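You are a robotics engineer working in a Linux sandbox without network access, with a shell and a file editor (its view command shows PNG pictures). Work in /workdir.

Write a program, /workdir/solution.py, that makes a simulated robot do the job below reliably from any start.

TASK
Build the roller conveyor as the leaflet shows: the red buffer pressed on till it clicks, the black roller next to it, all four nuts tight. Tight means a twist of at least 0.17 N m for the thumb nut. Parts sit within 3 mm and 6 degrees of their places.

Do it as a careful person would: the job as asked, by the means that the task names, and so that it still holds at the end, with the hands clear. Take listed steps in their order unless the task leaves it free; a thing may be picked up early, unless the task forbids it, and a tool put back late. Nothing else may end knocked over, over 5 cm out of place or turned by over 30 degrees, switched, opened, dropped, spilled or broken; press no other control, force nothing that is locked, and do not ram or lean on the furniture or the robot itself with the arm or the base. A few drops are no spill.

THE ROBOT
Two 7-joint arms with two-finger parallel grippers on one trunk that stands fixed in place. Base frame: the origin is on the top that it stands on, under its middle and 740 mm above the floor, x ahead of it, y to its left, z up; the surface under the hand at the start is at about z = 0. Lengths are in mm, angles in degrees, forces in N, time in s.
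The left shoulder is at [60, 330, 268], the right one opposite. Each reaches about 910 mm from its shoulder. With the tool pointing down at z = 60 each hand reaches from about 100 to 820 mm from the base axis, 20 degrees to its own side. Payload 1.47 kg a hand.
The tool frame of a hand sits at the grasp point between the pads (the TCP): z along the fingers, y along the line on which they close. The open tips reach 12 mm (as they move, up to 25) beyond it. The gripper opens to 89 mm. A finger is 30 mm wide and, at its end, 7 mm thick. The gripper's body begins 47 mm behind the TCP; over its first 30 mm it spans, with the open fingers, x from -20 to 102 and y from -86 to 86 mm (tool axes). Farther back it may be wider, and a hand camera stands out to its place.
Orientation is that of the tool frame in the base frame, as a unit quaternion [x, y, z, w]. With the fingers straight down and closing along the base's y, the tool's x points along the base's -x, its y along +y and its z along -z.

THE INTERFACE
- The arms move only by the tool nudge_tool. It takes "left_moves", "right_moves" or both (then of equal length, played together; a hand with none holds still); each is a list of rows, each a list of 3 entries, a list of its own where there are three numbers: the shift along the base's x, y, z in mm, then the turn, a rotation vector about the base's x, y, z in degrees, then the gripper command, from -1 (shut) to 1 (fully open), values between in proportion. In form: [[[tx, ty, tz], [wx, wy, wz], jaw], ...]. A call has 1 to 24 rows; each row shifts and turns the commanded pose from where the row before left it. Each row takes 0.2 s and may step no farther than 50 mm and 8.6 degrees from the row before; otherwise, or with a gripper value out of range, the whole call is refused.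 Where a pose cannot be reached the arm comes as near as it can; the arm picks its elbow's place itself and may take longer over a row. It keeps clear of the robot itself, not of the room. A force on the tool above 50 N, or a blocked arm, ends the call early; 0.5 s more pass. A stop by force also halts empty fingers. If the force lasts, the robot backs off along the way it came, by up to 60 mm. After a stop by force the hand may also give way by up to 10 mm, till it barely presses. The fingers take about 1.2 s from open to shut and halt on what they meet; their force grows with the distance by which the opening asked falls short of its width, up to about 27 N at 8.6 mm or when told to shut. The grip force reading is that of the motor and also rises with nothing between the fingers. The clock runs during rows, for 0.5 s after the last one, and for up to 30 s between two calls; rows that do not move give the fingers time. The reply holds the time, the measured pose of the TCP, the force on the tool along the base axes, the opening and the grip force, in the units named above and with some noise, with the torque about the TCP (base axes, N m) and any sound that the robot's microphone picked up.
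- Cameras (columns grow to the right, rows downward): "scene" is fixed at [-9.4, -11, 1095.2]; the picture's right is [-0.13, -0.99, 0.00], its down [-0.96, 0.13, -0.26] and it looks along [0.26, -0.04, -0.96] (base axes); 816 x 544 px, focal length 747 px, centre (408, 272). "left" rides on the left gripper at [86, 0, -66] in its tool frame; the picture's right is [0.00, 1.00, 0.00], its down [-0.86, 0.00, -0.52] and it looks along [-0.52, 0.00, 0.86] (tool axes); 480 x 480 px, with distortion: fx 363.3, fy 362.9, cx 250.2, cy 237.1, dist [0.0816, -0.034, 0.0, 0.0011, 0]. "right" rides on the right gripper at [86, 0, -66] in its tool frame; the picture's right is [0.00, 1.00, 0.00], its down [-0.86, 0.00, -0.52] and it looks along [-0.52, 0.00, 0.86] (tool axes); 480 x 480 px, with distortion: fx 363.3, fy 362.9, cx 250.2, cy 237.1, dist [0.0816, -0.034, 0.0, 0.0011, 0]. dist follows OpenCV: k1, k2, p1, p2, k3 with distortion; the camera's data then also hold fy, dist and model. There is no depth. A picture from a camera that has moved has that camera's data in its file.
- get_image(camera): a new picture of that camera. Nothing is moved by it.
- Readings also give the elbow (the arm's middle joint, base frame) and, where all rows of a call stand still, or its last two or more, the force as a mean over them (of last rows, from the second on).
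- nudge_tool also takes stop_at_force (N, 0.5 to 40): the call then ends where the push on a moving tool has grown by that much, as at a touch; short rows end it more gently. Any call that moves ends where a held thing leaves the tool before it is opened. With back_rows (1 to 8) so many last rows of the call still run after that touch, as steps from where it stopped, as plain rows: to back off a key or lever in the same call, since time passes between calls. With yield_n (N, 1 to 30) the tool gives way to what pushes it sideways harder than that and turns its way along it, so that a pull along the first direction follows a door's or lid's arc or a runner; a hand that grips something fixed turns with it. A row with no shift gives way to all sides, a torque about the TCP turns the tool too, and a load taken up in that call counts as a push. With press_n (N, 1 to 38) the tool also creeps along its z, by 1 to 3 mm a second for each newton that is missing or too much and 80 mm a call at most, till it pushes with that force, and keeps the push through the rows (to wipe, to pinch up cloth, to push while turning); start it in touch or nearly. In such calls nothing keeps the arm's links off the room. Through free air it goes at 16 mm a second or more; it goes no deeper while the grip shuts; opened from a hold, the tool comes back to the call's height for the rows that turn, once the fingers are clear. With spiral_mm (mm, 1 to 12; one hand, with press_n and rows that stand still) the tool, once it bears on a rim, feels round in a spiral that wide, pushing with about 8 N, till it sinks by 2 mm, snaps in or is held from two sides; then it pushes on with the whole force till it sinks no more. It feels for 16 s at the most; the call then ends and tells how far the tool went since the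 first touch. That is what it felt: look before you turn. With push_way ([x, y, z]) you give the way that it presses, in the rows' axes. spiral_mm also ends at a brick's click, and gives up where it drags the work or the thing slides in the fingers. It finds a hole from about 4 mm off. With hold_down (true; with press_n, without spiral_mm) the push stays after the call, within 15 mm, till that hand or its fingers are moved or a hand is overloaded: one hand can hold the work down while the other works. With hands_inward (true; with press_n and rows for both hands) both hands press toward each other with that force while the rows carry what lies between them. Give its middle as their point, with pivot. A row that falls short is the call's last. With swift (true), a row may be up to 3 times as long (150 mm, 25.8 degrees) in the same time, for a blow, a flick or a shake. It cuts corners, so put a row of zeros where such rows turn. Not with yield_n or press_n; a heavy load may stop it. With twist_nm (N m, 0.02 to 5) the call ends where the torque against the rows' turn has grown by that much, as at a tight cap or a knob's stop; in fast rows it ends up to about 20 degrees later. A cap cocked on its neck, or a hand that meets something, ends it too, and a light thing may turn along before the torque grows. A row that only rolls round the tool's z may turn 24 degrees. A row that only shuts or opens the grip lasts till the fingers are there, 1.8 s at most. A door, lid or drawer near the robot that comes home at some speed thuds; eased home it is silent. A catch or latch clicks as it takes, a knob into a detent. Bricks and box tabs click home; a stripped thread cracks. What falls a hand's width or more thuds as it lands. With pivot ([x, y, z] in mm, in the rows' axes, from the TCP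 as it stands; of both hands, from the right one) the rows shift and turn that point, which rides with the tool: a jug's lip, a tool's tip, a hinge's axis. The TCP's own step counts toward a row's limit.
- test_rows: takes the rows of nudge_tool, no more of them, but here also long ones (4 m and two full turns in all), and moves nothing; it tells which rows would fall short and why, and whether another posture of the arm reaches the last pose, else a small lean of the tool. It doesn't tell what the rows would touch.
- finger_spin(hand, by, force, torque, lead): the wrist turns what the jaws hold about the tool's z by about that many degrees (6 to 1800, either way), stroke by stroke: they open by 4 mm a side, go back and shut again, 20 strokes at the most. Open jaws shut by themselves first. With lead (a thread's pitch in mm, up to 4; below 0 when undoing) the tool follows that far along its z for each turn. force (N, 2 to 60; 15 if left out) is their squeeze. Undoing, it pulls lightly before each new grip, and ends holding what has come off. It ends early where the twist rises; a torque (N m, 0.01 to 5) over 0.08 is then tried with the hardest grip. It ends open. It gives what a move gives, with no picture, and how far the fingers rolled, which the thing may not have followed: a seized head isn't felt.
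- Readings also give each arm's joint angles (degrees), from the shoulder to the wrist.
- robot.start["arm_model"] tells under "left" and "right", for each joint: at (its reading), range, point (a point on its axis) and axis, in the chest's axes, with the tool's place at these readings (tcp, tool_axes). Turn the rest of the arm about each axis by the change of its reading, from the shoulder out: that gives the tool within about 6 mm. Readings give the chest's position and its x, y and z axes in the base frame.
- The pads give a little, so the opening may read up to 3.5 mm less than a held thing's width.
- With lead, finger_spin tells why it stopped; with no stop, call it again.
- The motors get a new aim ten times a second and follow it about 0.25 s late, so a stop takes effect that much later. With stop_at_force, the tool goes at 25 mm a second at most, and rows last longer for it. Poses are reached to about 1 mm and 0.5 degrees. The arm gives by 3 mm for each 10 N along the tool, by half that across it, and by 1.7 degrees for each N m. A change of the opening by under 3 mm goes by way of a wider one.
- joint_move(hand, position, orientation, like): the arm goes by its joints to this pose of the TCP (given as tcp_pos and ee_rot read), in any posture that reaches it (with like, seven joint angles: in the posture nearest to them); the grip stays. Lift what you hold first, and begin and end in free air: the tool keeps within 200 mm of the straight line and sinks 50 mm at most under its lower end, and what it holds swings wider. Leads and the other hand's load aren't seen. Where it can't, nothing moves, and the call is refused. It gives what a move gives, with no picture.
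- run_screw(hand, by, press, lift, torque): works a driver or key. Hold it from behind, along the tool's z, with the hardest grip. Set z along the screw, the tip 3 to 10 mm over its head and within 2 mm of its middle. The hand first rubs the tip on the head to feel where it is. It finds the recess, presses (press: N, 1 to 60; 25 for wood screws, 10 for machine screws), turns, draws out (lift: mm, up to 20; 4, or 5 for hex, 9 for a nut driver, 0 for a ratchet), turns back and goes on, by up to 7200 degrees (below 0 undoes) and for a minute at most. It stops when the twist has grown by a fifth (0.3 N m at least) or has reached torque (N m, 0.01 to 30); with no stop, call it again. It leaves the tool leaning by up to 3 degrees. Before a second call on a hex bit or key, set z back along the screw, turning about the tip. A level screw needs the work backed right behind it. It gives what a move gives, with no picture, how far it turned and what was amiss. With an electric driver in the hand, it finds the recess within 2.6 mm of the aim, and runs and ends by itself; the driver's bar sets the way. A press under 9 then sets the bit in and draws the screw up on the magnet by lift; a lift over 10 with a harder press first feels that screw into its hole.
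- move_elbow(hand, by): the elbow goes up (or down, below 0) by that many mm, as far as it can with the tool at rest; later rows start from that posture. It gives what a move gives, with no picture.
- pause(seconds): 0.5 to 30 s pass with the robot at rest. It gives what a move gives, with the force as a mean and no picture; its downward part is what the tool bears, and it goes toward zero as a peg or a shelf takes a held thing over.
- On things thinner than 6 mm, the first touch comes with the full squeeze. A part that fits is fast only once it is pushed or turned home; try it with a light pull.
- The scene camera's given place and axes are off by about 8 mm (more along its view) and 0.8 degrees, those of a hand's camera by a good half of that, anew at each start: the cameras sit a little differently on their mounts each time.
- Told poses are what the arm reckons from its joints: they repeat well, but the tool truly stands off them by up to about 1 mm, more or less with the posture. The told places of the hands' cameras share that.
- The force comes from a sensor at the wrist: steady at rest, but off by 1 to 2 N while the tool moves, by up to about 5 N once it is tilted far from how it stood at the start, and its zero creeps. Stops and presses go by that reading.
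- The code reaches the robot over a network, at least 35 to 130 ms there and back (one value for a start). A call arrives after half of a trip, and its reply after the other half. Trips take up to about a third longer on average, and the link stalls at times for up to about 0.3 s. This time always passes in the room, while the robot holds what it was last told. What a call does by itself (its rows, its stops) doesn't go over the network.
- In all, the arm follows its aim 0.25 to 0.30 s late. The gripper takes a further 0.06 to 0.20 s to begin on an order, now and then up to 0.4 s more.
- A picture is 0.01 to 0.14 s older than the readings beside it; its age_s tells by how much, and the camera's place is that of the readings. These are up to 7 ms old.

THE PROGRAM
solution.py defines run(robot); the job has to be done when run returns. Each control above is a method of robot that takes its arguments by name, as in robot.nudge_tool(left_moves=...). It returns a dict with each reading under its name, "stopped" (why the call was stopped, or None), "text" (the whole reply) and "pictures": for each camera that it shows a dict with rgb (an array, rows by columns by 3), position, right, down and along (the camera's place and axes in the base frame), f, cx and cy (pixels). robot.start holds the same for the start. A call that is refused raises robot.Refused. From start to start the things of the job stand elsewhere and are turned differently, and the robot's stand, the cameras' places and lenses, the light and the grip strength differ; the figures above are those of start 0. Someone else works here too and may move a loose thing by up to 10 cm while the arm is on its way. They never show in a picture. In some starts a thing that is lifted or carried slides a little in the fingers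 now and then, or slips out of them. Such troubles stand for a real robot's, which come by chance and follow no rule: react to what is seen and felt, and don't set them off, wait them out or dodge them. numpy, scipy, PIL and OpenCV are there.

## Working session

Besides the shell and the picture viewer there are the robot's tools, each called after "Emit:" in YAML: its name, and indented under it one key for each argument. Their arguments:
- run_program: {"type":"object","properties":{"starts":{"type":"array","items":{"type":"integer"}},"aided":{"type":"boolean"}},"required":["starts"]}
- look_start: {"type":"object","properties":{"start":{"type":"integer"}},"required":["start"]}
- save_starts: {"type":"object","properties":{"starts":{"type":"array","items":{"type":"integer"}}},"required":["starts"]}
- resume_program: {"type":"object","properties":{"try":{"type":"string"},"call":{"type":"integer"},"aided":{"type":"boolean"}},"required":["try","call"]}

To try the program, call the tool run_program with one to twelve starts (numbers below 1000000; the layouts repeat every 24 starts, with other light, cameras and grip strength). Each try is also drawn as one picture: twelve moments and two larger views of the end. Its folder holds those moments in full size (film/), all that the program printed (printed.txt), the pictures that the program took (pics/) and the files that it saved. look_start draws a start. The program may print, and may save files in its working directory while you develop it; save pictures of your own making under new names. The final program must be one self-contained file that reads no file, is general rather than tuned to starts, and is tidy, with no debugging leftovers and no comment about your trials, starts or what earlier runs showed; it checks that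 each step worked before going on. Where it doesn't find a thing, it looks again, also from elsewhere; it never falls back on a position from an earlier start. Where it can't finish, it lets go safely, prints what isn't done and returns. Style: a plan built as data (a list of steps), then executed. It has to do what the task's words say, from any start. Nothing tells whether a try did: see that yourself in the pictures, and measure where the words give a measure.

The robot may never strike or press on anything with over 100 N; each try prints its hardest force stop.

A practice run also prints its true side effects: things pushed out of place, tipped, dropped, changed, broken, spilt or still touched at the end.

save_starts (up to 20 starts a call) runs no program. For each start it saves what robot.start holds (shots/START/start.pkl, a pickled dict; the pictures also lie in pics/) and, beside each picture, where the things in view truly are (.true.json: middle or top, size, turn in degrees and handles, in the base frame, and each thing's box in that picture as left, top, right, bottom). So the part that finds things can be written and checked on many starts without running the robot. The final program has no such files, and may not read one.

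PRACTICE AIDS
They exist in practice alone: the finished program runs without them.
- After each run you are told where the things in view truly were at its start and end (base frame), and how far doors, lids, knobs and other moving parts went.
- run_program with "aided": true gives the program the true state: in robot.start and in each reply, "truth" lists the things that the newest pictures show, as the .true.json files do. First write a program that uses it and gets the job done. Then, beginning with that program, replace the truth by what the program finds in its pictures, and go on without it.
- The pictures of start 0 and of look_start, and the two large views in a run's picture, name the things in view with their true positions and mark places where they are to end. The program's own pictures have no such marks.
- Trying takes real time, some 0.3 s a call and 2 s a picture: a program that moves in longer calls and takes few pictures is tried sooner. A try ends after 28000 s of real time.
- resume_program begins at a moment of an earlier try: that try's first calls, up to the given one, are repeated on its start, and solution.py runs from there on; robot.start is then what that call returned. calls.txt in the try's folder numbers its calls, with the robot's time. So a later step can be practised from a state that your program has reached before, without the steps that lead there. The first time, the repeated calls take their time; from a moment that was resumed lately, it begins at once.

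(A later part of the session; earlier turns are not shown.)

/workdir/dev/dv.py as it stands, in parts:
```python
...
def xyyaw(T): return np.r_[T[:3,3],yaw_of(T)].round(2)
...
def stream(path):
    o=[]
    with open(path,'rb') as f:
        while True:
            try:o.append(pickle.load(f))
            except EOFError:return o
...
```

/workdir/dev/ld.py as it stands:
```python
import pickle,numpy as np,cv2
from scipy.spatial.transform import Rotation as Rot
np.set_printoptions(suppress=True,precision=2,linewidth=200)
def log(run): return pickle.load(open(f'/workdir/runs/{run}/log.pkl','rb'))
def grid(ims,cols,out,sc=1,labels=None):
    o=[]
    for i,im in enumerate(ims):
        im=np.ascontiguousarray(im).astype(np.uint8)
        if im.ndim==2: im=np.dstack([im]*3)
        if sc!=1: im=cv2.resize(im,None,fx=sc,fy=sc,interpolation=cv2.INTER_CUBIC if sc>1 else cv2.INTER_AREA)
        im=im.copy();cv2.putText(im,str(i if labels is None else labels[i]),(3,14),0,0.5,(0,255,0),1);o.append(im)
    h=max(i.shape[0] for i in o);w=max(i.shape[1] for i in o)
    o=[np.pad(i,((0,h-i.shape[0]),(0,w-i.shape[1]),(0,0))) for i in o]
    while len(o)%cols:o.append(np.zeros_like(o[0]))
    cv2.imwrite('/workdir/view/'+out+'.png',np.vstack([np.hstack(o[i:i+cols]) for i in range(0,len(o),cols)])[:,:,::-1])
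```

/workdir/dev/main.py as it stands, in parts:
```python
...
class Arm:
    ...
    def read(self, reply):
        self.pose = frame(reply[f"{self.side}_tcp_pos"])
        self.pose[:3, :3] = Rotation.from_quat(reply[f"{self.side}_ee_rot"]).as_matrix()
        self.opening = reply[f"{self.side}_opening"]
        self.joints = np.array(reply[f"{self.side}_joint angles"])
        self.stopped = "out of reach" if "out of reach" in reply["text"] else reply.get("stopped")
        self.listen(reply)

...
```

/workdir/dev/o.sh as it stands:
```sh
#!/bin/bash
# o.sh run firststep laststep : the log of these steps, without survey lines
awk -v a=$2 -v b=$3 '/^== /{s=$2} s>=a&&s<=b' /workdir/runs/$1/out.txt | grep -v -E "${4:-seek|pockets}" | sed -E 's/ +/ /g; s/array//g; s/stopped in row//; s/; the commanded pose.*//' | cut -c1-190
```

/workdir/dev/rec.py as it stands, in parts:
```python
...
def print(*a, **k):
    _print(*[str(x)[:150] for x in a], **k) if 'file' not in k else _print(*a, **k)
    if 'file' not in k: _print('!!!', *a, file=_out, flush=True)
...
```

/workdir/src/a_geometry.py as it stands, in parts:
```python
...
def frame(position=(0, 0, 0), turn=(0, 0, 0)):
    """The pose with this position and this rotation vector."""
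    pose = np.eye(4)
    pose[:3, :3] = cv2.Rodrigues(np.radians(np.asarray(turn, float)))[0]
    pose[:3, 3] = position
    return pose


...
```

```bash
def xyz(T): return np.r_[T[:3, 3], yaw_of(T)].round(2)
def tilt(T): return round(math.degrees(math.acos(min(1, abs(T[2, :3]).max()))), 1)
class Rec:
    def __init__(s, robot, n=0):
        s._r = robot; s.start = robot.start; s.Refused = robot.Refused; s.n = n; s.f = open('calls.pkl', 'wb'); s.clock = 0
    def __getattr__(s, name):
        def call(**k):
            t = _time.time(); r = getattr(s._r, name)(**k); s.n += 1; s.clock = r.get('clock', s.clock)
            _pk.dump((name, k, dict({a: b for a, b in r.items() if a != 'pictures'}, wall=_time.time()-t, n=s.n)), s.f); s.f.flush()
            if name == 'test_rows' and 'fall short' in r['text']: P('    test_rows', r['text'][:110])
            if name == 'joint_move': P('    JOINT_MOVE', k['hand'], r[k['hand'] + '_joint angles'])
            if name == 'finger_spin': P('    spin', r.get('fingers rolled'), r.get('strokes'), r[k['hand'] + '_tcp_pos'], r[k['hand'] + '_contact_force'], s.clock)
            if r.get('heard'): P('    HEARD', r['heard'])
            if r.get('stopped') and name != 'test_rows' and 'as much as was asked' not in r['stopped']:
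                P('    STOP', s.n, r['stopped'][:100], *[r[a + '_tcp_pos'] for a in ('left', 'right') if a + '_moves' in k])
            return r
        return call
_vf = open('views.pkl', 'wb')
_nv = [0]
_View = View.__init__
def _view(self, pic, tcp, opening, mount):
    _View(self, pic, tcp, opening, mount); self.number = _nv[0]; _nv[0] += 1
    _pk.dump(dict(pic=pic, tcp=tcp, opening=opening, mount=mount, call=_B[0].robot.n), _vf); _vf.flush()
View.__init__ = _view
_KINDS = {k.name: k for k in (*KIT, PLATE, LEAFLET)}
def _plain(b):
    T = lambda L: [(t.kind.name, t.pose, t.stray) for t in L]
    return dict(n=b.robot.n, arms=[{k: v for k, v in vars(a).items() if k not in ('robot', 'sounds')} for a in (b.left, b.right)], arm=b.arm.side, sounds=list(b.sounds),
                fixed=T(b.bench.fixed), loose=T(b.bench.loose), lost=T(b.bench.lost), slid={k.name: v.copy() for k, v in b.slid.items()},
                load=b.load and (b.load.kind.name, b.load.held, b.load.width, b.load.quarters))
def _restore(b, d):
    b.robot.n = d['n']; b.sounds += d['sounds']
    for a, s in zip((b.left, b.right), d['arms']): vars(a).update(s)
    b.arm = getattr(b, d['arm'])
    for key in ('fixed', 'loose', 'lost'): setattr(b.bench, key, [Thing(_KINDS[k], p, s) for k, p, s in d[key]])
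    b.slid = {_KINDS[k]: v for k, v in d['slid'].items()}
    b.load = d['load'] and Load(_KINDS[d['load'][0]], *d['load'][1:])
_lf = open('looks.pkl', 'wb')
def _note(what, view, kind, guess, pose, s=()):
    _pk.dump(dict(what=what, view=view.number, kind=kind.name, guess=guess, pose=pose, s=tuple(s)), _lf); _lf.flush()
_quiet = [0]
_refit = refit
def refit(views, kind, guesses, *a):
    s = _refit(views, kind, guesses, *a); guess = guesses[len(guesses) // 2]
    if not _quiet[0]:
        P(f'   v{views[0].number} refit {kind.name}', xyz(s.pose), 'd', (s.pose - guess)[:2, 3].round(1), np.round(s[1:], 2)); _note('refit', views[0], kind, guess, s.pose, s[1:])
    return s
_in_hand = in_hand
def in_hand(view, load):
    _quiet[0] += 1; s = _in_hand(view, load); _quiet[0] -= 1; h = inverse(view.tool) @ s.pose
    P(f'   v{view.number} held', load.held[:3, 3], '->', h[:3, 3], turn_between(load.held, h), np.round(s[1:], 2), view.opening, 'SLID' * bool(np.abs(h - load.held).max() > 2)); _note('held', view, load.kind, view.tool @ load.held, s.pose, s[1:])
    return s
def _wrap(cls, name, after, quiet=False):
    f = getattr(cls, name)
    def g(self, *a, **k):
        _quiet[0] += quiet; t = _time.process_time()
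        try: r = f(self, *a, **k)
        finally: _quiet[0] -= quiet
        _cpu[0] = round(_time.process_time() - t, 1); after(self, r, *a); return r
    setattr(cls, name, g)
_cpu = [0]
def _seek(s, r, v, k):
    P('   seek', k.name, [w.number for w in v], [xyz(t.pose).round(1).tolist() for t in s.all_of(k) if t in s.loose or k not in KIT], 'missing', s.missing(k),
      *[[(t.kind.name[:3], *t.pose[:2, 3].round().astype(int).tolist()) for t in s.contents(h)] for h in s.all_of(k) if k in POCKETS])
_wrap(Bench, 'seek', _seek, True)
_wrap(Bench, 'sightings', lambda s, r, v, k, rests, heights: len(heights) > 1 and P('   TRACES', k.name, _cpu[0], [(w.number, *xyz(x.pose).round().astype(int).tolist(), round(float(x.score), 2)) for x, w in r[:6]]), True)
_ident = Bench.identify
def _identify(s, views, kind, trace):
    n = len(s.loose); _quiet[0] += 1; t0 = _time.process_time(); _ident(s, views, kind, trace); _quiet[0] -= 1; t = s.loose[n:]
    P('   IDENT', kind.name, [v.number for v in views], xyz(trace).round(), '->', *[(xyz(x.pose).round(1).tolist(), 'q', x.quarters, 'tilt', tilt(x.pose), np.round(_refit(views, kind, [x.pose], ON_A_LEVEL, (2,))[1:], 2).tolist()) for x in t], round(_time.process_time() - t0, 1))
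    for v in views:
        for x in t: _note('ident', v, kind, trace, x.pose)
Bench.identify = _identify
_wrap(Builder, 'choose_grasp', lambda s, r, t, g, *a: P('   grasp', len(g), r and (s.arm.side, r[0].kind.name, xyz(r[1].on(r[0].pose)), 'tilt', tilt(r[1].on(r[0].pose)), round(float(r[1].cost), 1)), _cpu[0]))
_wrap(Builder, 'take_hold', lambda s, r, t, g: P('   hold', xyz(s.arm.pose), s.arm.opening))
_wrap(Builder, 'lower', lambda s, r, g, d: P('   lower', r, 'off', (s.arm.pose - g)[:3, 3], turn_between(g, s.arm.pose)[2].round(2), 'goal', xyz(g)))
_wrap(Builder, 'way_out', lambda s, r, *a: P('   way out', r, _cpu[0]))
_wrap(Builder, 'set_down', lambda s, r, q: P('   SET DOWN', q, xyz(s.bench.loose[-1].pose), 'tool', xyz(s.arm.pose), s.arm.joints, _cpu[0]))
_wrap(Builder, 'pass_over', lambda s, r: P('   PASSED', s.arm.side, s.arm.opening))
_recover, _nrec = Builder.recover, [0]
def _rec(b):
    _nrec[0] += 1; _pk.dump(_plain(b), open(f'recover{_nrec[0]}.pkl', 'wb')); P(f'   recover{_nrec[0]} call {b.robot.n}'); _recover(b)
    _pk.dump(_plain(b), open(f'surveyed{_nrec[0]}.pkl', 'wb')); P(f'   surveyed{_nrec[0]} call {b.robot.n}')
Builder.recover = _rec
_carry_out, _print = carry_out, print
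def print(*a, **k):
    _print(*[str(x)[:150] for x in a], **k) if 'file' not in k else _print(*a, **k)
    if 'file' not in k: _print('!!!', *a, file=_out, flush=True)
_T0 = _time.time()
_PLAN, _run, _init, _B = BUILDING + TIDYING, run, Builder.__init__, [None]
_step = [0]
def carry_out(builder, step):
    i = _step[0] = [s is step for s in _PLAN].index(True)
    _pk.dump(_plain(builder), open(f'state{i}.pkl', 'wb'))
    P(f'== {i} {step.name}  call {builder.robot.n} clock {builder.robot.clock} wall {_time.time() - _T0:.0f}')
    if _cfg.pop('recover', 0): builder.recover()
    return _carry_out(builder, step)
def _binit(self, r):
    _init(self, r); _B[0] = self
    if _cfg.get('state'): _restore(self, _pk.load(open('/workdir/runs/' + _cfg['state'] + '.pkl', 'rb')))
Builder.__init__ = _binit
if _cfg.get('hook'): exec(open('/workdir/dev/' + _cfg['hook'] + '.py').read())
def run(robot):
    global BUILDING, TIDYING
    keep = _cfg.get('only') or range(_cfg.get('first', 0), _cfg.get('last', 99))
    BUILDING, TIDYING = ([s for s in L if [s is t for t in _PLAN].index(True) in keep] for L in (BUILDING, TIDYING))
    r = Rec(robot)
    try: _run(r)
    except Exception: P(_tb.format_exc()); raise
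    P('END clock', r.clock, 'wall', round(_time.time() - _T0))
EOF
echo "dict()" > config.txt; cd ..; dev/build.sh rec; python3 -m pyflakes dev/main.py 2>&1 | head; cd dev; cat > t7.py <<'EOF'
from dv import *
import time
for k in (SLEEVE,NUT,BUFFER):
    for q in range(1,len(k.rests)):
        g=tipping_grasp(k,q)
        for r in (q,q-1):
            T=k.rests[r].pose@g.tool
            print(k.name,q,r,T[:3,3],'z axis',T[:3,2],'x axis',T[:3,0],round(lowest(T,g.width),1))
        ends=apply(inverse(g.tool),[(0,0,z) for z in (k.surface.points[:,2].min(),k.surface.points[:,2].max())]);print('   axis ends in tool',ends[:,[0,2]].tolist())
print(len(makeshift_grasps(RAIL,0)),len(makeshift_grasps(ROLLER,0)),len(makeshift_grasps(NUT,1)))
EOF
python3 t7.py | cut -c1-200
```

```text
python3.13: No module named pyflakes
leg sleeve 1 1 [ 8.97  0.   29.65] z axis [-0.34  0.   -0.94] x axis [ 0.94 -0.   -0.34] 1.5
leg sleeve 1 0 [-20.65   0.    23.97] z axis [ 0.94  0.   -0.34] x axis [ 0.34 -0.    0.94] 1.5
   axis ends in tool [[-14.995510342513093, 27.435775995163702], [12.725421970671201, 17.34618176705647]]
thumb nut 1 1 [15.96  0.   29.6 ] z axis [-0.34  0.   -0.94] x axis [ 0.94 -0.   -0.34] 1.5
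thumb nut 1 0 [-17.9    0.    23.96] z axis [ 0.94  0.   -0.34] x axis [ 0.34 -0.    0.94] 1.5
   axis ends in tool [[-16.388811039885354, 25.013132067860106], [-1.5416676314680036, 19.60921380331454]]
thumb nut 2 2 [12.26  0.   29.6 ] z axis [-0.34  0.   -0.94] x axis [ 0.94 -0.   -0.34] 1.5
thumb nut 2 1 [-21.6    0.    23.96] z axis [ 0.94  0.   -0.34] x axis [ 0.34 -0.    0.94] 1.5
   axis ends in tool [[-6.865093992990602, 16.970818121570378], [-1.4611757284450313, 31.81796152998773]]
red buffer 1 1 [ 7.96  0.   29.62] z axis [-0.34  0.   -0.94] x axis [ 0.94 -0.   -0.34] 1.5
red buffer 1 0 [-18.62   0.    23.96] z axis [ 0.94  0.   -0.34] x axis [ 0.34 -0.    0.94] 1.5
   axis ends in tool [[-16.149396939557384, 25.69652403043636], [13.638859139355908, 14.854485487012656]]
red buffer 2 2 [12.96  0.   29.62] z axis [-0.34  0.   -0.94] x axis [ 0.94 -0.   -0.34] 1.5
red buffer 2 1 [-13.62   0.    23.96] z axis [ 0.94  0.   -0.34] x axis [ 0.34 -0.    0.94] 1.5
   axis ends in tool [[-12.995201120751442, 2.2007574173499247], [-2.153162577327735, 31.98901349626322]]
1760 360 120
```

```bash
cd /workdir; python3 - <<'EOF'
import ast,builtins,sys
src=open('/workdir/dev/main.py').read();t=ast.parse(src)
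defined=set(dir(builtins))
for n in ast.walk(t):
    if isinstance(n,(ast.FunctionDef,ast.ClassDef)):defined.add(n.name)
    if isinstance(n,ast.Name) and isinstance(n.ctx,ast.Store):defined.add(n.id)
    if isinstance(n,ast.arg):defined.add(n.arg)
    if isinstance(n,ast.alias):defined.add((n.asname or n.name).split('.')[0])
    if isinstance(n,ast.ExceptHandler) and n.name:defined.add(n.name)
used={n.id for n in ast.walk(t) if isinstance(n,ast.Name) and isinstance(n.ctx,ast.Load)}
print('undefined',used-defined)
attrs={n.attr for n in ast.walk(t) if isinstance(n,ast.Attribute)}
print('unused',defined-used-attrs-set(dir(builtins)))
print('long',[i+1 for i,l in enumerate(src.split('\n')) if len(l)>120],len(src.split('\n')))
EOF
cat > dev/lint.py <<'EOF'
import ast,builtins,sys
src=open('/workdir/dev/main.py').read();t=ast.parse(src)
defined=set(dir(builtins))
for n in ast.walk(t):
    if isinstance(n,(ast.FunctionDef,ast.ClassDef)):defined.add(n.name)
    if isinstance(n,ast.Name) and isinstance(n.ctx,ast.Store):defined.add(n.id)
    if isinstance(n,ast.arg):defined.add(n.arg)
    if isinstance(n,ast.alias):defined.add((n.asname or n.name).split('.')[0])
    if isinstance(n,ast.ExceptHandler) and n.name:defined.add(n.name)
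used={n.id for n in ast.walk(t) if isinstance(n,ast.Name) and isinstance(n.ctx,ast.Load)}
attrs={n.attr for n in ast.walk(t) if isinstance(n,ast.Attribute)}
print('undefined',used-defined,'unused',defined-used-attrs-set(dir(builtins)),'long',[i+1 for i,l in enumerate(src.split('\n')) if len(l)>120],len(src.split('\n')))
EOF
```

```text
undefined set()
unused {'POST_SHOULDER', '_', 'run', '__init__'}
long [] 1630
```

Emit:
run_program:
  starts: [26,31,34,37,42,44]

```text
start 26: the program ran to its end; ended at 1986 s after 734 calls; force stops 3, the hardest at 53 N; side effects: none; picture: runs/018_start26/film.png
truly, at the start (base frame, mm): leg sleeve middle [295.0, 289.0, 24.0], turned -76.0 degrees; leg sleeve middle [319.0, 403.0, 24.0], turned -76.0 degrees; leg sleeve middle [332.0, 352.0, 24.0], turned -76.0 degrees; leg sleeve middle [345.0, 302.0, 24.0], turned -76.0 degrees; side rail middle [390.0, -144.0, 11.0], turned -90.0 degrees; guide bar middle [414.0, 191.0, 7.0], turned -91.0 degrees; side rail middle [465.0, -76.0, 11.0], turned -89.0 degrees; guide bar middle [482.0, 200.0, 7.0], turned -90.0 degrees; steel roller middle [227.0, -148.0, 18.0], turned -104.0 degrees; steel roller middle [217.0, -189.0, 18.0], turned -104.0 degrees; steel roller middle [196.0, -270.0, 18.0], turned -104.0 degrees; steel roller middle [186.0, -311.0, 18.0], turned -104.0 degrees; steel roller middle [176.0, -352.0, 18.0], turned -104.0 degrees; brake roller middle [207.0, -229.0, 18.0], turned -104.0 degrees; thumb nut middle [218.0, 377.0, 17.0], turned -76.0 degrees; thumb nut middle [231.0, 326.0, 17.0], turned -76.0 degrees
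truly, at the end (base frame, mm): leg sleeve middle [348.0, 164.0, 23.0], turned -75.0 degrees; leg sleeve middle [255.0, -74.0, 23.0], turned -90.0 degrees; leg sleeve middle [256.0, 164.0, 23.0], turned -75.0 degrees; leg sleeve middle [348.0, -73.0, 23.0], turned -75.0 degrees; side rail middle [348.0, 45.0, 49.0], turned -90.0 degrees; guide bar middle [348.0, 44.0, 67.0], turned -90.0 degrees; side rail middle [256.0, 46.0, 49.0], turned -90.0 degrees; guide bar middle [256.0, 45.0, 67.0], turned -90.0 degrees; steel roller middle [302.0, 99.0, 54.0], turned -90.0 degrees; steel roller middle [302.0, 135.0, 54.0], turned -90.0 degrees; steel roller middle [302.0, -9.0, 54.0], turned -90.0 degrees; steel roller middle [302.0, 27.0, 54.0], turned -90.0 degrees; steel roller middle [302.0, 63.0, 54.0], turned -90.0 degrees; brake roller middle [302.0, -45.0, 54.0], turned -90.0 degrees; thumb nut middle [256.0, -73.0, 82.0], turned -75.0 degrees; thumb nut middle [256.0, 163.0, 82.0], turned -90.0 degrees
side rail 1 of 2: the side rail doesn't go into its place
thumb nut 1 tight: the left arm was stopped (out of reach)
thumb nut 2 tight: the left arm was stopped (out of reach)
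thumb nut 2 tight: the left arm was stopped (out of reach)
thumb nut 3 tight: the left arm was stopped (out of reach)
thumb nut 3 tight: the left arm was stopped (out of reach)
thumb nut 3 tight: the left arm was stopped (out of reach)
thumb nut 4 tight: the left arm was stopped (out of reach)
thumb nut 4 tight: the left arm was stopped (out of reach)
thumb nut 4 tight: the left arm was stopped (out of reach)
thumb nut 4 tight: the left arm was stopped (out of reach)
thumb nut 4 tight: the left arm was stopped (out of reach)
thumb nut 4 tight: the left arm was stopped (out of reach)
peg board back in its place: the peg board isn't to be seen
Not done: thumb nut 4 tight

start 31: the program ran to its end; ended at 2081 s after 733 calls; force stops 3, the hardest at 66 N; side effects: none; picture: runs/018_start31/film.png
truly, at the start (base frame, mm): leg sleeve middle [244.0, 265.0, 24.0], turned -63.0 degrees; leg sleeve middle [244.0, 381.0, 24.0], turned -63.0 degrees; leg sleeve middle [267.0, 334.0, 24.0], turned -63.0 degrees; leg sleeve middle [290.0, 288.0, 24.0], turned -63.0 degrees; side rail middle [407.0, -165.0, 11.0], turned -88.0 degrees; guide bar middle [422.0, 251.0, 7.0], turned -102.0 degrees; side rail middle [456.0, -125.0, 11.0], turned -88.0 degrees; guide bar middle [482.0, 200.0, 7.0], turned -90.0 degrees; steel roller middle [276.0, -171.0, 18.0], turned -102.0 degrees; steel roller middle [267.0, -212.0, 18.0], turned -102.0 degrees; steel roller middle [249.0, -294.0, 18.0], turned -102.0 degrees; steel roller middle [240.0, -336.0, 18.0], turned -102.0 degrees; steel roller middle [231.0, -377.0, 18.0], turned -102.0 degrees; brake roller middle [258.0, -253.0, 18.0], turned -102.0 degrees; thumb nut middle [151.0, 334.0, 17.0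], turned -63.0 degrees; thumb nut middle [174.0, 288.0, 17.0], turned -63.0 degrees
truly, at the end (base frame, mm): leg sleeve middle [348.0, 164.0, 23.0], turned -62.0 degrees; leg sleeve middle [256.0, -72.0, 23.0], turned -17.0 degrees; leg sleeve middle [256.0, 163.0, 23.0], turned -60.0 degrees; side rail middle [348.0, 46.0, 49.0], turned -90.0 degrees; guide bar middle [349.0, 45.0, 67.0], turned -90.0 degrees; side rail middle [256.0, 46.0, 49.0], turned -90.0 degrees; guide bar middle [257.0, 45.0, 67.0], turned -90.0 degrees; steel roller middle [302.0, 28.0, 54.0], turned -90.0 degrees; steel roller middle [302.0, 100.0, 54.0], turned -90.0 degrees; steel roller middle [302.0, 136.0, 54.0], turned -90.0 degrees; steel roller middle [302.0, -8.0, 54.0], turned -90.0 degrees; brake roller middle [302.0, -44.0, 54.0], turned -90.0 degrees; thumb nut middle [256.0, 163.0, 82.0], turned -84.0 degrees; thumb nut middle [348.0, -73.0, 82.0], turned -87.0 degrees; thumb nut middle [348.0, 163.0, 82.0], turned -85.0 degrees; thumb nut middle [256.0, -73.0, 82.0], turned -88.0 degrees
leg sleeve 4 of 4: the leg sleeve has fallen
side rail 1 of 2: the side rail isn't where it was
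steel roller 5 of 5: the steel roller has fallen
steel roller 5 of 5: the steel roller has fallen
guide bar 2 of 2: the guide bar has fallen
thumb nut 1 tight: the left arm was stopped (out of reach)
thumb nut 2 tight: the left arm was stopped (out of reach)
thumb nut 2 tight: the left arm was stopped (out of reach)
thumb nut 2 tight: the left arm was stopped (out of reach)
thumb nut 2 tight: the nut is tight but not down on the bar
thumb nut 3 tight: the left arm was stopped (out of reach)
thumb nut 3 tight: the left arm was stopped (out of reach)
thumb nut 3 tight: the left arm was stopped (out of reach)
thumb nut 4 tight: the left arm was stopped (out of reach)
thumb nut 4 tight: the left arm was stopped (out of reach)
thumb nut 4 tight: the left arm was stopped (out of reach)
thumb nut 4 tight: the left arm was stopped (out of reach)
The conveyor is built.

start 34: the program ran to its end; ended at 1865 s after 639 calls; force stops 2, the hardest at 50 N; side effects: none; picture: runs/018_start34/film.png
truly, at the start (base frame, mm): leg sleeve middle [251.0, 276.0, 24.0], turned -122.0 degrees; leg sleeve middle [350.0, 336.0, 24.0], turned -122.0 degrees; leg sleeve middle [323.0, 292.0, 24.0], turned -122.0 degrees; leg sleeve middle [295.0, 248.0, 24.0], turned -122.0 degrees; side rail middle [369.0, -171.0, 11.0], turned -104.0 degrees; guide bar middle [435.0, 235.0, 7.0], turned -88.0 degrees; side rail middle [461.0, -94.0, 11.0], turned -88.0 degrees; guide bar middle [482.0, 200.0, 7.0], turned -90.0 degrees; steel roller middle [241.0, -167.0, 18.0], turned -95.0 degrees; steel roller middle [237.0, -209.0, 18.0], turned -95.0 degrees; steel roller middle [230.0, -293.0, 18.0], turned -95.0 degrees; steel roller middle [226.0, -334.0,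 18.0], turned -95.0 degrees; steel roller middle [222.0, -376.0, 18.0], turned -95.0 degrees; brake roller middle [233.0, -251.0, 18.0], turned -95.0 degrees; thumb nut middle [262.0, 391.0, 17.0], turned -122.0 degrees; thumb nut middle [235.0, 347.0, 17.0], turned -122.0 degrees
truly, at the end (base frame, mm): leg sleeve middle [348.0, -73.0, 23.0], turned -90.0 degrees; leg sleeve middle [256.0, -73.0, 23.0], turned -120.0 degrees; leg sleeve middle [256.0, 163.0, 23.0], turned -123.0 degrees; leg sleeve middle [348.0, 163.0, 23.0], turned -120.0 degrees; side rail middle [348.0, 46.0, 49.0], turned -90.0 degrees; guide bar middle [349.0, 44.0, 67.0], turned -90.0 degrees; side rail middle [256.0, 46.0, 49.0], turned -90.0 degrees; guide bar middle [255.0, 45.0, 67.0], turned -90.0 degrees; steel roller middle [301.0, 100.0, 54.0], turned -90.0 degrees; steel roller middle [302.0, 136.0, 54.0], turned -90.0 degrees; steel roller middle [302.0, -8.0, 54.0], turned -90.0 degrees; steel roller middle [301.0, 28.0, 54.0], turned -90.0 degrees; steel roller middle [302.0, 64.0, 54.0], turned -90.0 degrees; brake roller middle [302.0, -45.0, 54.0], turned -90.0 degrees; thumb nut middle [348.0, -73.0, 82.0], turned -144.0 degrees; thumb nut middle [256.0, -73.0, 82.0], turned -143.0 degrees
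side rail 2 of 2: the side rail has fallen
steel roller 5 of 5: the steel roller has fallen
thumb nut 1 tight: the left arm was stopped (out of reach)
thumb nut 2 tight: the left arm was stopped (out of reach)
thumb nut 2 tight: the left arm was stopped (out of reach)
thumb nut 2 tight: the left arm was stopped (out of reach)
thumb nut 3 tight: the left arm was stopped (out of reach)
thumb nut 3 tight: the left arm was stopped (out of reach)
thumb nut 3 tight: the nut is tight but not down on the bar
thumb nut 4 tight: the left arm was stopped (out of reach)
thumb nut 4 tight: the left arm was stopped (out of reach)
thumb nut 4 tight: the left arm was stopped (out of reach)
The conveyor is built.

start 37: the program ran to its end; ended at 2032 s after 716 calls; force stops 3, the hardest at 50 N; side effects: none; picture: runs/018_start37/film.png
truly, at the start (base frame, mm): leg sleeve middle [291.0, 295.0, 24.0], turned -64.0 degrees; leg sleeve middle [292.0, 411.0, 24.0], turned -64.0 degrees; leg sleeve middle [315.0, 364.0, 24.0], turned -64.0 degrees; leg sleeve middle [338.0, 317.0, 24.0], turned -64.0 degrees; side rail middle [402.0, -87.0, 11.0], turned -93.0 degrees; guide bar middle [415.0, 271.0, 7.0], turned -86.0 degrees; side rail middle [471.0, -118.0, 11.0], turned -89.0 degrees; guide bar middle [470.0, 178.0, 7.0], turned -88.0 degrees; steel roller middle [268.0, -177.0, 18.0], turned -106.0 degrees; steel roller middle [257.0, -218.0, 18.0], turned -106.0 degrees; steel roller middle [234.0, -299.0, 18.0], turned -106.0 degrees; steel roller middle [223.0, -339.0, 18.0], turned -106.0 degrees; steel roller middle [211.0, -379.0, 18.0], turned -106.0 degrees; brake roller middle [245.0, -258.0, 18.0], turned -106.0 degrees; thumb nut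 middle [199.0, 366.0, 17.0], turned -64.0 degrees; thumb nut middle [221.0, 319.0, 17.0], turned -64.0 degrees
truly, at the end (base frame, mm): leg sleeve middle [349.0, 163.0, 23.0], turned -83.0 degrees; leg sleeve middle [256.0, -73.0, 23.0], turned -45.0 degrees; leg sleeve middle [256.0, 163.0, 23.0], turned -61.0 degrees; leg sleeve middle [349.0, -73.0, 23.0], turned -75.0 degrees; side rail middle [349.0, 45.0, 49.0], turned -90.0 degrees; guide bar middle [348.0, 44.0, 67.0], turned -90.0 degrees; side rail middle [256.0, 45.0, 49.0], turned -90.0 degrees; guide bar middle [256.0, 44.0, 67.0], turned -90.0 degrees; steel roller middle [302.0, 99.0, 54.0], turned -90.0 degrees; steel roller middle [302.0, 135.0, 54.0], turned -90.0 degrees; steel roller middle [303.0, -9.0, 54.0], turned -90.0 degrees; steel roller middle [301.0, 28.0, 54.0], turned -90.0 degrees; steel roller middle [301.0, 63.0, 54.0], turned -90.0 degrees; brake roller middle [303.0, -45.0, 54.0], turned -90.0 degrees; thumb nut middle [256.0, -73.0, 82.0], turned -80.0 degrees; thumb nut middle [256.0, 163.0, 82.0], turned -88.0 degrees
leg sleeve 1 of 4: the leg sleeve has fallen
side rail 2 of 2: the side rail has fallen
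side rail 2 of 2: the side rail has fallen
thumb nut 1 tight: the left arm was stopped (out of reach)
thumb nut 2 on its stud: the thumb nut has fallen
thumb nut 2 tight: the left arm was stopped (out of reach)
thumb nut 2 tight: the left arm was stopped (out of reach)
thumb nut 2 tight: the left arm was stopped (out of reach)
thumb nut 3 tight: the left arm was stopped (out of reach)
thumb nut 3 tight: the left arm was stopped (out of reach)
thumb nut 3 tight: the left arm was stopped (out of reach)
thumb nut 4 tight: the left arm was stopped (out of reach)
thumb nut 4 tight: the left arm was stopped (out of reach)
thumb nut 4 tight: the left arm was stopped (out of reach)
thumb nut 4 tight: the left arm was stopped (out of reach)
thumb nut 4 tight: the left arm was stopped (out of reach)
The conveyor is built.

start 42: the program ran to its end; ended at 1686 s after 605 calls; force stops 0; side effects: none; picture: runs/018_start42/film.png
truly, at the start (base frame, mm): leg sleeve middle [217.0, 239.0, 24.0], turned -86.0 degrees; leg sleeve middle [261.0, 346.0, 24.0], turned -86.0 degrees; leg sleeve middle [265.0, 294.0, 24.0], turned -86.0 degrees; leg sleeve middle [269.0, 242.0, 24.0], turned -86.0 degrees; side rail middle [416.0, -83.0, 11.0], turned -87.0 degrees; guide bar middle [405.0, 268.0, 7.0], turned -87.0 degrees; side rail middle [460.0, -76.0, 11.0], turned -90.0 degrees; guide bar middle [464.0, 208.0, 7.0], turned -89.0 degrees; steel roller middle [274.0, -156.0, 18.0], turned -113.0 degrees; steel roller middle [258.0, -194.0, 18.0], turned -113.0 degrees; steel roller middle [226.0, -272.0, 18.0], turned -113.0 degrees; steel roller middle [210.0, -311.0, 18.0], turned -113.0 degrees; steel roller middle [193.0, -349.0, 18.0],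 turned -113.0 degrees; brake roller middle [242.0, -233.0, 18.0], turned -113.0 degrees; thumb nut middle [158.0, 338.0, 17.0], turned -86.0 degrees; thumb nut middle [162.0, 286.0, 17.0], turned -86.0 degrees
truly, at the end (base frame, mm): leg sleeve middle [348.0, 164.0, 23.0], turned -94.0 degrees; leg sleeve middle [256.0, 163.0, 23.0], turned -91.0 degrees; leg sleeve middle [349.0, -72.0, 23.0], turned -95.0 degrees; side rail middle [256.0, 46.0, 49.0], turned -90.0 degrees; guide bar middle [256.0, 44.0, 67.0], turned -90.0 degrees; side rail middle [348.0, 46.0, 49.0], turned -90.0 degrees; guide bar middle [348.0, 45.0, 67.0], turned -90.0 degrees; steel roller middle [302.0, 100.0, 54.0], turned 90.0 degrees; steel roller middle [302.0, 136.0, 54.0], turned 90.0 degrees; steel roller middle [302.0, -8.0, 54.0], turned 90.0 degrees; steel roller middle [302.0, 28.0, 54.0], turned 90.0 degrees; steel roller middle [302.0, 64.0, 54.0], turned 90.0 degrees; brake roller middle [302.0, -44.0, 54.0], turned 90.0 degrees; thumb nut middle [256.0, 163.0, 82.0], turned -98.0 degrees; thumb nut middle [348.0, -73.0, 82.0], turned -115.0 degrees; thumb nut middle [348.0, 163.0, 82.0], turned -100.0 degrees
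thumb nut 1 tight: the left arm was stopped (out of reach)
thumb nut 2 tight: the left arm was stopped (out of reach)
thumb nut 2 tight: the left arm was stopped (out of reach)
thumb nut 3 tight: the left arm was stopped (out of reach)
thumb nut 3 tight: the left arm was stopped (out of reach)
thumb nut 3 tight: the left arm was stopped (out of reach)
thumb nut 4 tight: the left arm was stopped (out of reach)
thumb nut 4 tight: the left arm was stopped (out of reach)
The conveyor is built.

start 44: the program ran to its end; ended at 1827 s after 637 calls; force stops 1, the hardest at 50 N; side effects: none; picture: runs/018_start44/film.png
truly, at the start (base frame, mm): leg sleeve middle [244.0, 282.0, 24.0], turned -87.0 degrees; leg sleeve middle [290.0, 389.0, 24.0], turned -87.0 degrees; leg sleeve middle [293.0, 337.0, 24.0], turned -87.0 degrees; leg sleeve middle [296.0, 285.0, 24.0], turned -87.0 degrees; side rail middle [398.0, -118.0, 11.0], turned -96.0 degrees; guide bar middle [405.0, 248.0, 7.0], turned -89.0 degrees; side rail middle [448.0, -91.0, 11.0], turned -91.0 degrees; guide bar middle [474.0, 224.0, 7.0], turned -94.0 degrees; steel roller middle [236.0, -164.0, 18.0], turned -101.0 degrees; steel roller middle [228.0, -205.0, 18.0], turned -101.0 degrees; steel roller middle [212.0, -288.0, 18.0], turned -101.0 degrees; steel roller middle [204.0, -329.0, 18.0], turned -101.0 degrees; steel roller middle [195.0, -370.0, 18.0], turned -101.0 degrees; brake roller middle [220.0, -246.0, 18.0], turned -101.0 degrees; thumb nut middle [186.0, 383.0, 17.0], turned -87.0 degrees; thumb nut middle [189.0, 331.0, 17.0], turned -87.0 degrees
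truly, at the end (base frame, mm): leg sleeve middle [349.0, 163.0, 23.0], turned -95.0 degrees; leg sleeve middle [257.0, -73.0, 23.0], turned -116.0 degrees; leg sleeve middle [256.0, 164.0, 23.0], turned -86.0 degrees; leg sleeve middle [348.0, -73.0, 23.0], turned -98.0 degrees; side rail middle [256.0, 46.0, 49.0], turned -90.0 degrees; guide bar middle [348.0, 45.0, 67.0], turned -90.0 degrees; side rail middle [348.0, 46.0, 49.0], turned -90.0 degrees; guide bar middle [256.0, 45.0, 67.0], turned -90.0 degrees; steel roller middle [302.0, 100.0, 54.0], turned -90.0 degrees; steel roller middle [301.0, 136.0, 54.0], turned -90.0 degrees; steel roller middle [301.0, -8.0, 54.0], turned -90.0 degrees; steel roller middle [302.0, 28.0, 54.0], turned -90.0 degrees; steel roller middle [302.0, 64.0, 54.0], turned -90.0 degrees; brake roller middle [302.0, -44.0, 54.0], turned -90.0 degrees; thumb nut middle [256.0, -73.0, 82.0], turned -117.0 degrees; thumb nut middle [256.0, 163.0, 82.0], turned -108.0 degrees
thumb nut 1 tight: the left arm was stopped (out of reach)
thumb nut 2 tight: the left arm was stopped (out of reach)
thumb nut 2 tight: the left arm was stopped (out of reach)
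thumb nut 2 tight: the left arm was stopped (out of reach)
thumb nut 2 tight: the left arm was stopped (out of reach)
thumb nut 3 tight: the left arm was stopped (out of reach)
thumb nut 3 tight: the left arm was stopped (out of reach)
thumb nut 3 tight: the left arm was stopped (out of reach)
thumb nut 4 tight: the left arm was stopped (out of reach)
thumb nut 4 tight: the left arm was stopped (out of reach)
The conveyor is built.
```

```bash
cd /workdir; dev/o.sh 018_start42 20 23 'seek|pockets' | cut -c1-170 | head -40; for s in 26 31 34 37 44; do echo "--- $s"; awk '/^== /{h=$0} /STOP/&&!/torque asked/{print h; print}' runs/018_start$s/out.txt | grep -B1 -v "^==" | grep -v "^--" | cut -c1-190 | grep -v -B1 "zzz" | head -24; done
```

```text
== 20 thumb nut 1 on its stud call 348 clock 619.0 wall 855
 grasp 1 ('left', 'thumb nut', ([265.28, 236.5 , 36.5 , 108.68]), 'tilt', 0.0, 0.0) 1.1
 v68 refit thumb nut [263.28 235.88 17. 113.13] d [-2. -0.6] [0.74 0.69 1. ]
 hold [263.2 236.2 36. 113. ] 23.6
 v69 held [ 0.39 0. 19. ] -> [ 0.23 0.29 19. ] [ 0. 0.05 -0. ] [0.57 0.82 1. ] 23.6 
 lower True off [-0.07 -0.34 0.1 ] 0.17 goal [347.67 163.74 107. 120.09]
 v70 refit thumb nut [347.45 163.17 88. 117.48] d [-0.1 -0.2] [0.53 0.87 1. ]
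== 21 thumb nut 1 tight call 363 clock 642.4 wall 886
 spin 720.0 5 [348.4, 163.4, 105.8] [0.4, -0.1, 0.0] 688.3
!!! thumb nut 1 tight: the left arm was stopped (out of reach)
 recover1 call 367
 JOINT_MOVE left [-11.8, -42.1, -28.9, 139.2, -19.2, 79.7, -60.5]
 JOINT_MOVE left [-11.9, -41.9, -28.9, 139.1, -19.2, 79.9, -60.5]
 surveyed1 call 379
 spin 720.0 6 [347.7, 162.7, 105.3] [0.5, -0.3, -0.2] 774.8
 spin 720.0 6 [348.3, 162.4, 103.6] [0.6, -0.3, -0.1] 826.6
 spin 10.0 2 [347.5, 163.6, 104.2] [0.8, -0.2, -0.3] 840.7
 STOP 387 the twist at the wrist rose to the torque asked for
 v74 refit thumb nut [347.7 162.72 82. -89.22] d [ 0.2 -0.7] [0.61 0.84 1. ]
== 22 thumb nut 2 on its stud call 390 clock 843.6 wall 1185
 grasp 1 ('left', 'thumb nut', ([260.99, 287.3 , 36.5 , 108.72]), 'tilt', 0.0, 0.0) 0.8
 v75 refit thumb nut [259.92 287.51 17. 110.97] d [-1.1 0.2] [0.79 0.65 1. ]
 hold [259.6 287.7 36.8 110.62] 23.2
 v76 held [ 0.25 0. 19.8 ] -> [-0.13 0.32 19.8 ] [ 0. -0.22 0. ] [0.54 0.79 0.99] 23.2 
 lower False off [-0.02 -0.34 4. ] 0.35 goal [348.22 -72.56 107.8 105.09]
 v77 held [-0.13 0.32 19.8 ] -> [-0.02 0.31 19.8 ] [-0. 0.2 0. ] [0.6 0.74 0.99] 23.2 
 lower True off [-0.5 -0.18 -0.2 ] -0.13 goal [348.2 -72.52 107.8 105.09]
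 v78 refit thumb nut [347.56 -72.59 88. 105.1 ] d [-0.3 0. ] [0.37 0.82 1. ]
== 23 thumb nut 2 tight call 409 clock 873.6 wall 1241
 spin 720.0 5 [347.7, -72.7, 105.8] [0.7, -0.1, 0.0] 919.2
!!! thumb nut 2 tight: the left arm was stopped (out of reach)
 recover2 call 413
 JOINT_MOVE left [-11.8, -42.3, -28.9, 139.4, -19.3, 79.7, -60.5]
 JOINT_MOVE left [-11.8, -42.1, -28.8, 139.3, -19.4, 79.7, -60.2]
 surveyed2 call 425
 spin 720.0 5 [347.1, -72.5, 104.4] [0.6, 0.0, -0.1] 1000.1
!!! thumb nut 2 tight: the left arm was stopped (out of reach)
 recover3 call 430
 JOINT_MOVE left [-11.7, -42.2, -29.1, 139.3, -19.3, 79.7, -60.6]
 JOINT_MOVE left [-11.9, -42.4, -28.9, 139.5, -19.2, 79.4, -60.5]
--- 26
== 27 thumb nut 4 tight  call 652 clock 1679.2 wall 2414
    STOP 660 stopped (left hand): the force on the tool passed its limit at 50 N (the readings are from after the
== 27 thumb nut 4 tight  call 652 clock 1679.2 wall 2414
    STOP 680 stopped (left hand): the force on the tool passed its limit at 52 N (the readings are from after the
== 27 thumb nut 4 tight  call 652 clock 1679.2 wall 2414
    STOP 700 stopped (left hand): the force on the tool passed its limit at 53 N (the readings are from after the
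--- 31
== 7 leg sleeve 4 of 4  call 88 clock 171.0 wall 229
    STOP 95 stopped in row 21 (left hand): the held thing left the tool; the commanded pose is now the measured  [256.2, -72.6, 143.3]
== 14 steel roller 5 of 5  call 249 clock 530.3 wall 759
    STOP 266 stopped in row 11 (right hand): the held thing left the tool; the commanded pose is now the measured [270.8, -234.3, 150.5]
== 14 steel roller 5 of 5  call 249 clock 530.3 wall 759
    STOP 286 stopped in row 1 (right hand): the held thing left the tool; the commanded pose is now the measured  [260.7, -331.7, 55.2]
== 19 guide bar 2 of 2  call 379 clock 768.6 wall 1073
    STOP 387 stopped in row 9 (left hand): the held thing left the tool; the commanded pose is now the measured o [419.5, 237.2, 150.3]
== 23 thumb nut 2 tight  call 507 clock 1184.4 wall 1699
    STOP 517 stopped (left hand): the force on the tool passed its limit at 66 N (the readings are from after the
== 27 thumb nut 4 tight  call 652 clock 1764.4 wall 2507
    STOP 660 stopped (left hand): the force on the tool passed its limit at 50 N (the readings are from after the
== 27 thumb nut 4 tight  call 652 clock 1764.4 wall 2507
    STOP 695 stopped (left hand): the force on the tool passed its limit at 50 N (the readings are from after the
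--- 34
== 9 side rail 2 of 2  call 124 clock 235.6 wall 314
    STOP 131 stopped in row 13 (right hand): the held thing left the tool; the commanded pose is now the measured [298.1, 56.6, 149.1]
== 14 steel roller 5 of 5  call 256 clock 515.6 wall 762
    STOP 263 stopped in row 1 (right hand): the held thing left the tool; the commanded pose is now the measured  [259.3, -291.5, 55.2]
== 23 thumb nut 2 tight  call 423 clock 963.1 wall 1403
    STOP 447 stopped (left hand): the force on the tool passed its limit at 50 N (the readings are from after the
== 27 thumb nut 4 tight  call 574 clock 1559.9 wall 2220
    STOP 582 stopped (left hand): the force on the tool passed its limit at 50 N (the readings are from after the
--- 37
== 4 leg sleeve 1 of 4  call 37 clock 74.1 wall 122
    STOP 44 stopped in row 2 (left hand): the held thing left the tool; the commanded pose is now the measured o [290.9, 293.7, 67.3]
== 9 side rail 2 of 2  call 141 clock 286.8 wall 379
    STOP 148 stopped in row 10 (right hand): the held thing left the tool; the commanded pose is now the measured [375.5, -5.7, 150.2]
== 9 side rail 2 of 2  call 141 clock 286.8 wall 379
    STOP 170 stopped in row 13 (right hand): the held thing left the tool; the commanded pose is now the measured [307.8, 45.3, 151.2]
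== 22 thumb nut 2 on its stud  call 415 clock 997.7 wall 1479
    STOP 422 stopped in row 7 (left hand): the held thing left the tool; the commanded pose is now the measured o [251.8, 362.6, 150.4]
== 27 thumb nut 4 tight  call 629 clock 1690.2 wall 2429
    STOP 637 stopped (left hand): the force on the tool passed its limit at 50 N (the readings are from after the
== 27 thumb nut 4 tight  call 629 clock 1690.2 wall 2429
    STOP 657 stopped (left hand): the force on the tool passed its limit at 50 N (the readings are from after the
== 27 thumb nut 4 tight  call 629 clock 1690.2 wall 2429
    STOP 675 stopped (left hand): the force on the tool passed its limit at 50 N (the readings are from after the
== 27 thumb nut 4 tight  call 629 clock 1690.2 wall 2429
    STOP 676 stopped in row 11 (left hand): the arm was blocked (arm near the robot's body); the commanded pose i [288.9, 247.0, 218.1]
--- 44
== 23 thumb nut 2 tight  call 424 clock 867.7 wall 1248
    STOP 449 stopped (left hand): the force on the tool passed its limit at 50 N (the readings are from after the
```

```bash
cd /workdir/dev && python3 - <<'EOF'
from dv import *
def show(run,a,b):
    for n,k,r in stream(f'/workdir/runs/{run}/calls.pkl'):
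        if a<=r['n']<=b and 'left_tcp_pos' in r:
            T=frame(r['left_tcp_pos']);T[:3,:3]=Rotation.from_quat(r['left_ee_rot']).as_matrix()
            rows=k.get('left_moves')
            print(r['n'],n,len(rows or []),np.round(np.sum([x[1] for x in rows],0)) if rows else '',xyyaw(T),np.round(r['left_joint angles']),[l for l in r['text'].split('\n') if 'reach' in l or 'allow a turn' in l and 'left' in l][:2],r['stopped'])
show('018_start42',363,388)
print()
show('018_start31',507,519)
EOF
```

```text
364 nudge_tool 8 [ 0.  0. 30.] [347.3  163.2  134.   149.73] [104. -53. -69. 148. -53.  69.  41.] ["left joints allow a turn about the tool's z of: [230.0, -160.0]"] None
365 nudge_tool 7 [-0. -0.  0.] [347.6  163.6  107.5  149.73] [105. -52. -74. 150. -56.  65.  42.] ["left joints allow a turn about the tool's z of: [230.0, -160.0]"] None
366 finger_spin 0  [348.4  163.4  105.8  -30.16] [  91.  -29.  -63.  152.  -36.   48. -153.] [] None
367 nudge_tool 23 [   0.    0. -180.] [347.4  161.2  106.5  -84.41] [ 127. -116.  -67.  146.  -87.  123. -176.] ['left hand out of reach, approached as far as the arm can: row 7 (row 7: joint 2, 7 at its end (1 is at the shoulder); short by 2.0 mm and 3.0 degrees)', "left joints allow a turn about the tool's z of: [0.0, -350.0]"] None
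368 nudge_tool 1 [0. 0. 0.] [347.5  162.3  106.6  -84.41] [ 127. -116.  -67.  146.  -87.  123. -176.] ["left joints allow a turn about the tool's z of: [0.0, -350.0]"] None
369 nudge_tool 5 [0. 0. 0.] [347.3  161.9  156.6  -84.32] [ 126. -101.  -62.  143.  -74.  115. -175.] ["left joints allow a turn about the tool's z of: [0.0, -360.0]"] None
370 nudge_tool 19 [   0.   -0. -126.] [343.7  175.1  161.8  -88.38] [ 134. -116.  -54.  143.  -78.  132. -176.] ['left hand out of reach, approached as far as the arm can: row 1 (row 1: joint 2, 7 at its end (1 is at the shoulder); short by 13.0 mm and 4.0 degrees)', "left joints allow a turn about the tool's z of: [0.0, -360.0]"] None
371 joint_move 0  [250.1  559.8  280.3  149.98] [-12. -42. -29. 139. -19.  80. -60.] [] None
372 nudge_tool 11 [ -8. -30.  30.] [ 234.4  240.5  318.2 -180. ] [ -13. -101.   21.  160.   27.   88.   -4.] ["left joints allow a turn about the tool's z of: [310.0, -120.0]"] None
374 nudge_tool 8 [-0. -0. -0.] [ 289.7   29.5  318.3 -180. ] [-24. -84.  52. 135.  51.  80.  12.] ["left joints allow a turn about the tool's z of: [250.0, -30.0]"] None
376 nudge_tool 15 [  8.  30. -30.] [249.6  560.7  279.7  150.09] [-29. -37. -17. 140. -10.  77. -70.] ["left joints allow a turn about the tool's z of: [180.0, -330.0]"] None
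377 joint_move 0  [249.7  560.3  280.4  150.09] [-12. -42. -29. 139. -19.  80. -60.] [] None
378 nudge_tool 0  [249.8  560.2  280.4  150.09] [-12. -42. -29. 139. -19.  80. -61.] [] None
380 nudge_tool 0  [249.9  560.2  280.4  150.09] [-12. -42. -29. 139. -19.  80. -61.] [] None
381 nudge_tool 14 [-0. -0. -0.] [347.2  162.9  134.2  149.73] [ 11. -20.  19. 152.   9.  46.  -7.] ["left joints allow a turn about the tool's z of: [180.0, -220.0]"] None
382 nudge_tool 7 [0. 0. 0.] [348.3  163.3  106.6  149.73] [ 11. -16.  20. 154.   8.  40.  -6.] ["left joints allow a turn about the tool's z of: [180.0, -220.0]"] None
383 finger_spin 0  [347.7  162.7  105.3  149.62] [ 16. -16.  16. 155.   6.  39.  -4.] [] None
384 nudge_tool 2 [-0.  1.  0.] [348.   163.7  105.3  149.62] [ 15. -15.  15. 155.   6.  40.  -5.] ["left joints allow a turn about the tool's z of: [180.0, -220.0]"] None
385 finger_spin 0  [348.3  162.4  103.6  149.84] [ 17. -15.  14. 155.   5.  40.  -3.] [] None
386 nudge_tool 2 [-0.  0.  0.] [347.4  163.9  104.5  149.73] [ 17. -15.  14. 155.   6.  40.  -4.] ["left joints allow a turn about the tool's z of: [180.0, -220.0]"] None
387 finger_spin 0  [347.5  163.6  104.2  122.67] [ 21. -15.  10. 155.   4.  40. -30.] [] the twist at the wrist rose to the torque asked for
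388 nudge_tool 1 [0. 0. 0.] [347.5  163.6  104.2  122.67] [ 21. -15.  10. 155.   4.  40. -30.] ["left joints allow a turn about the tool's z of: [150.0, -250.0]"] None

508 nudge_tool 10 [ 0. -0. 45.] [348.7  -72.9  134.2  149.98] [ 54.  11.   1. 119.  -0.  49.  25.] ["left joints allow a turn about the tool's z of: [200.0, -150.0]"] None
509 nudge_tool 7 [0. 0. 0.] [348.6  -73.   107.   149.98] [ 53.  14.   1. 121.  -0.  45.  25.] ["left joints allow a turn about the tool's z of: [210.0, -160.0]"] None
510 finger_spin 0  [347.3 -73.3 104.3 -29.8] [  16.   18.   41.  121.  -17.   46. -143.] [] None
511 nudge_tool 23 [ -0.   0. 180.] [347.4  -72.9  104.3  149.98] [ 39.  15.  16. 121.  -6.  45.  29.] ["left joints allow a turn about the tool's z of: [240.0, -150.0]"] None
512 finger_spin 0  [348.3  -72.9  102.   -30.27] [   8.   22.   49.  120.  -22.   48. -140.] [] None
513 nudge_tool 23 [  -0.    0. -180.] [349.5  -72.7  103.4  -97.54] [ -12.   95.  105.  114.  -88.  105. -176.] ['left hand out of reach, approached as far as the arm can: row 9 (row 9: joint 7 at its end (1 is at the shoulder); short by 0.0 mm and 7.0 degrees)', "left joints allow a turn about the tool's z of: [0.0, -350.0]"] None
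514 nudge_tool 1 [0. 0. 0.] [348.5  -73.3  103.1  -97.54] [ -12.   94.  105.  114.  -88.  105. -176.] ["left joints allow a turn about the tool's z of: [0.0, -350.0]"] None
515 nudge_tool 5 [0. 0. 0.] [348.   -72.8  153.1  -97.54] [ -10.   90.  110.  111.  -83.  108. -175.] ["left joints allow a turn about the tool's z of: [0.0, -360.0]"] None
516 nudge_tool 18 [  -0.   -0. -112.] [347.4  -67.3  153.7  -98.11] [  -7.  101.  117.  112.  -90.  118. -175.] ['left hand out of reach, approached as far as the arm can: row 1 (row 1: joint 7 at its end (1 is at the shoulder); short by 38.0 mm and 7.0 degrees)', "left joints allow a turn about the tool's z of: [0.0, -350.0]"] None
517 joint_move 0  [334.5   75.1  110.7  -32.54] [  -5.   46.   77.  119.  -58.  104. -109.] [] stopped (left hand): the force on the tool passed its limit at 66 N (the readings are from after the stop); the commanded pose is now the measured one
518 nudge_tool 24 [  21.   27. -134.] [ 272.5   178.    255.4  -127.26] [ -13.  104.  147.  147.  -62.  156. -175.] ["left hand out of reach, approached as far as the arm can: row 17 (row 17: the arm would meet the robot's body; short by 10.0 mm and 6.0 degrees)", "left joints allow a turn about the tool's z of: [0.0, -360.0]"] None
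519 nudge_tool 17 [ 10.  24. -86.] [ 272.6   177.9   255.5  -127.28] [ -13.  104.  146.  147.  -62.  156. -175.] ["left hand out of reach, approached as far as the arm can: row 1 (row 1: the arm would meet the robot's body; short by 27.0 mm and 6.0 degrees)", "left joints allow a turn about the tool's z of: [0.0, -360.0]"] None
```

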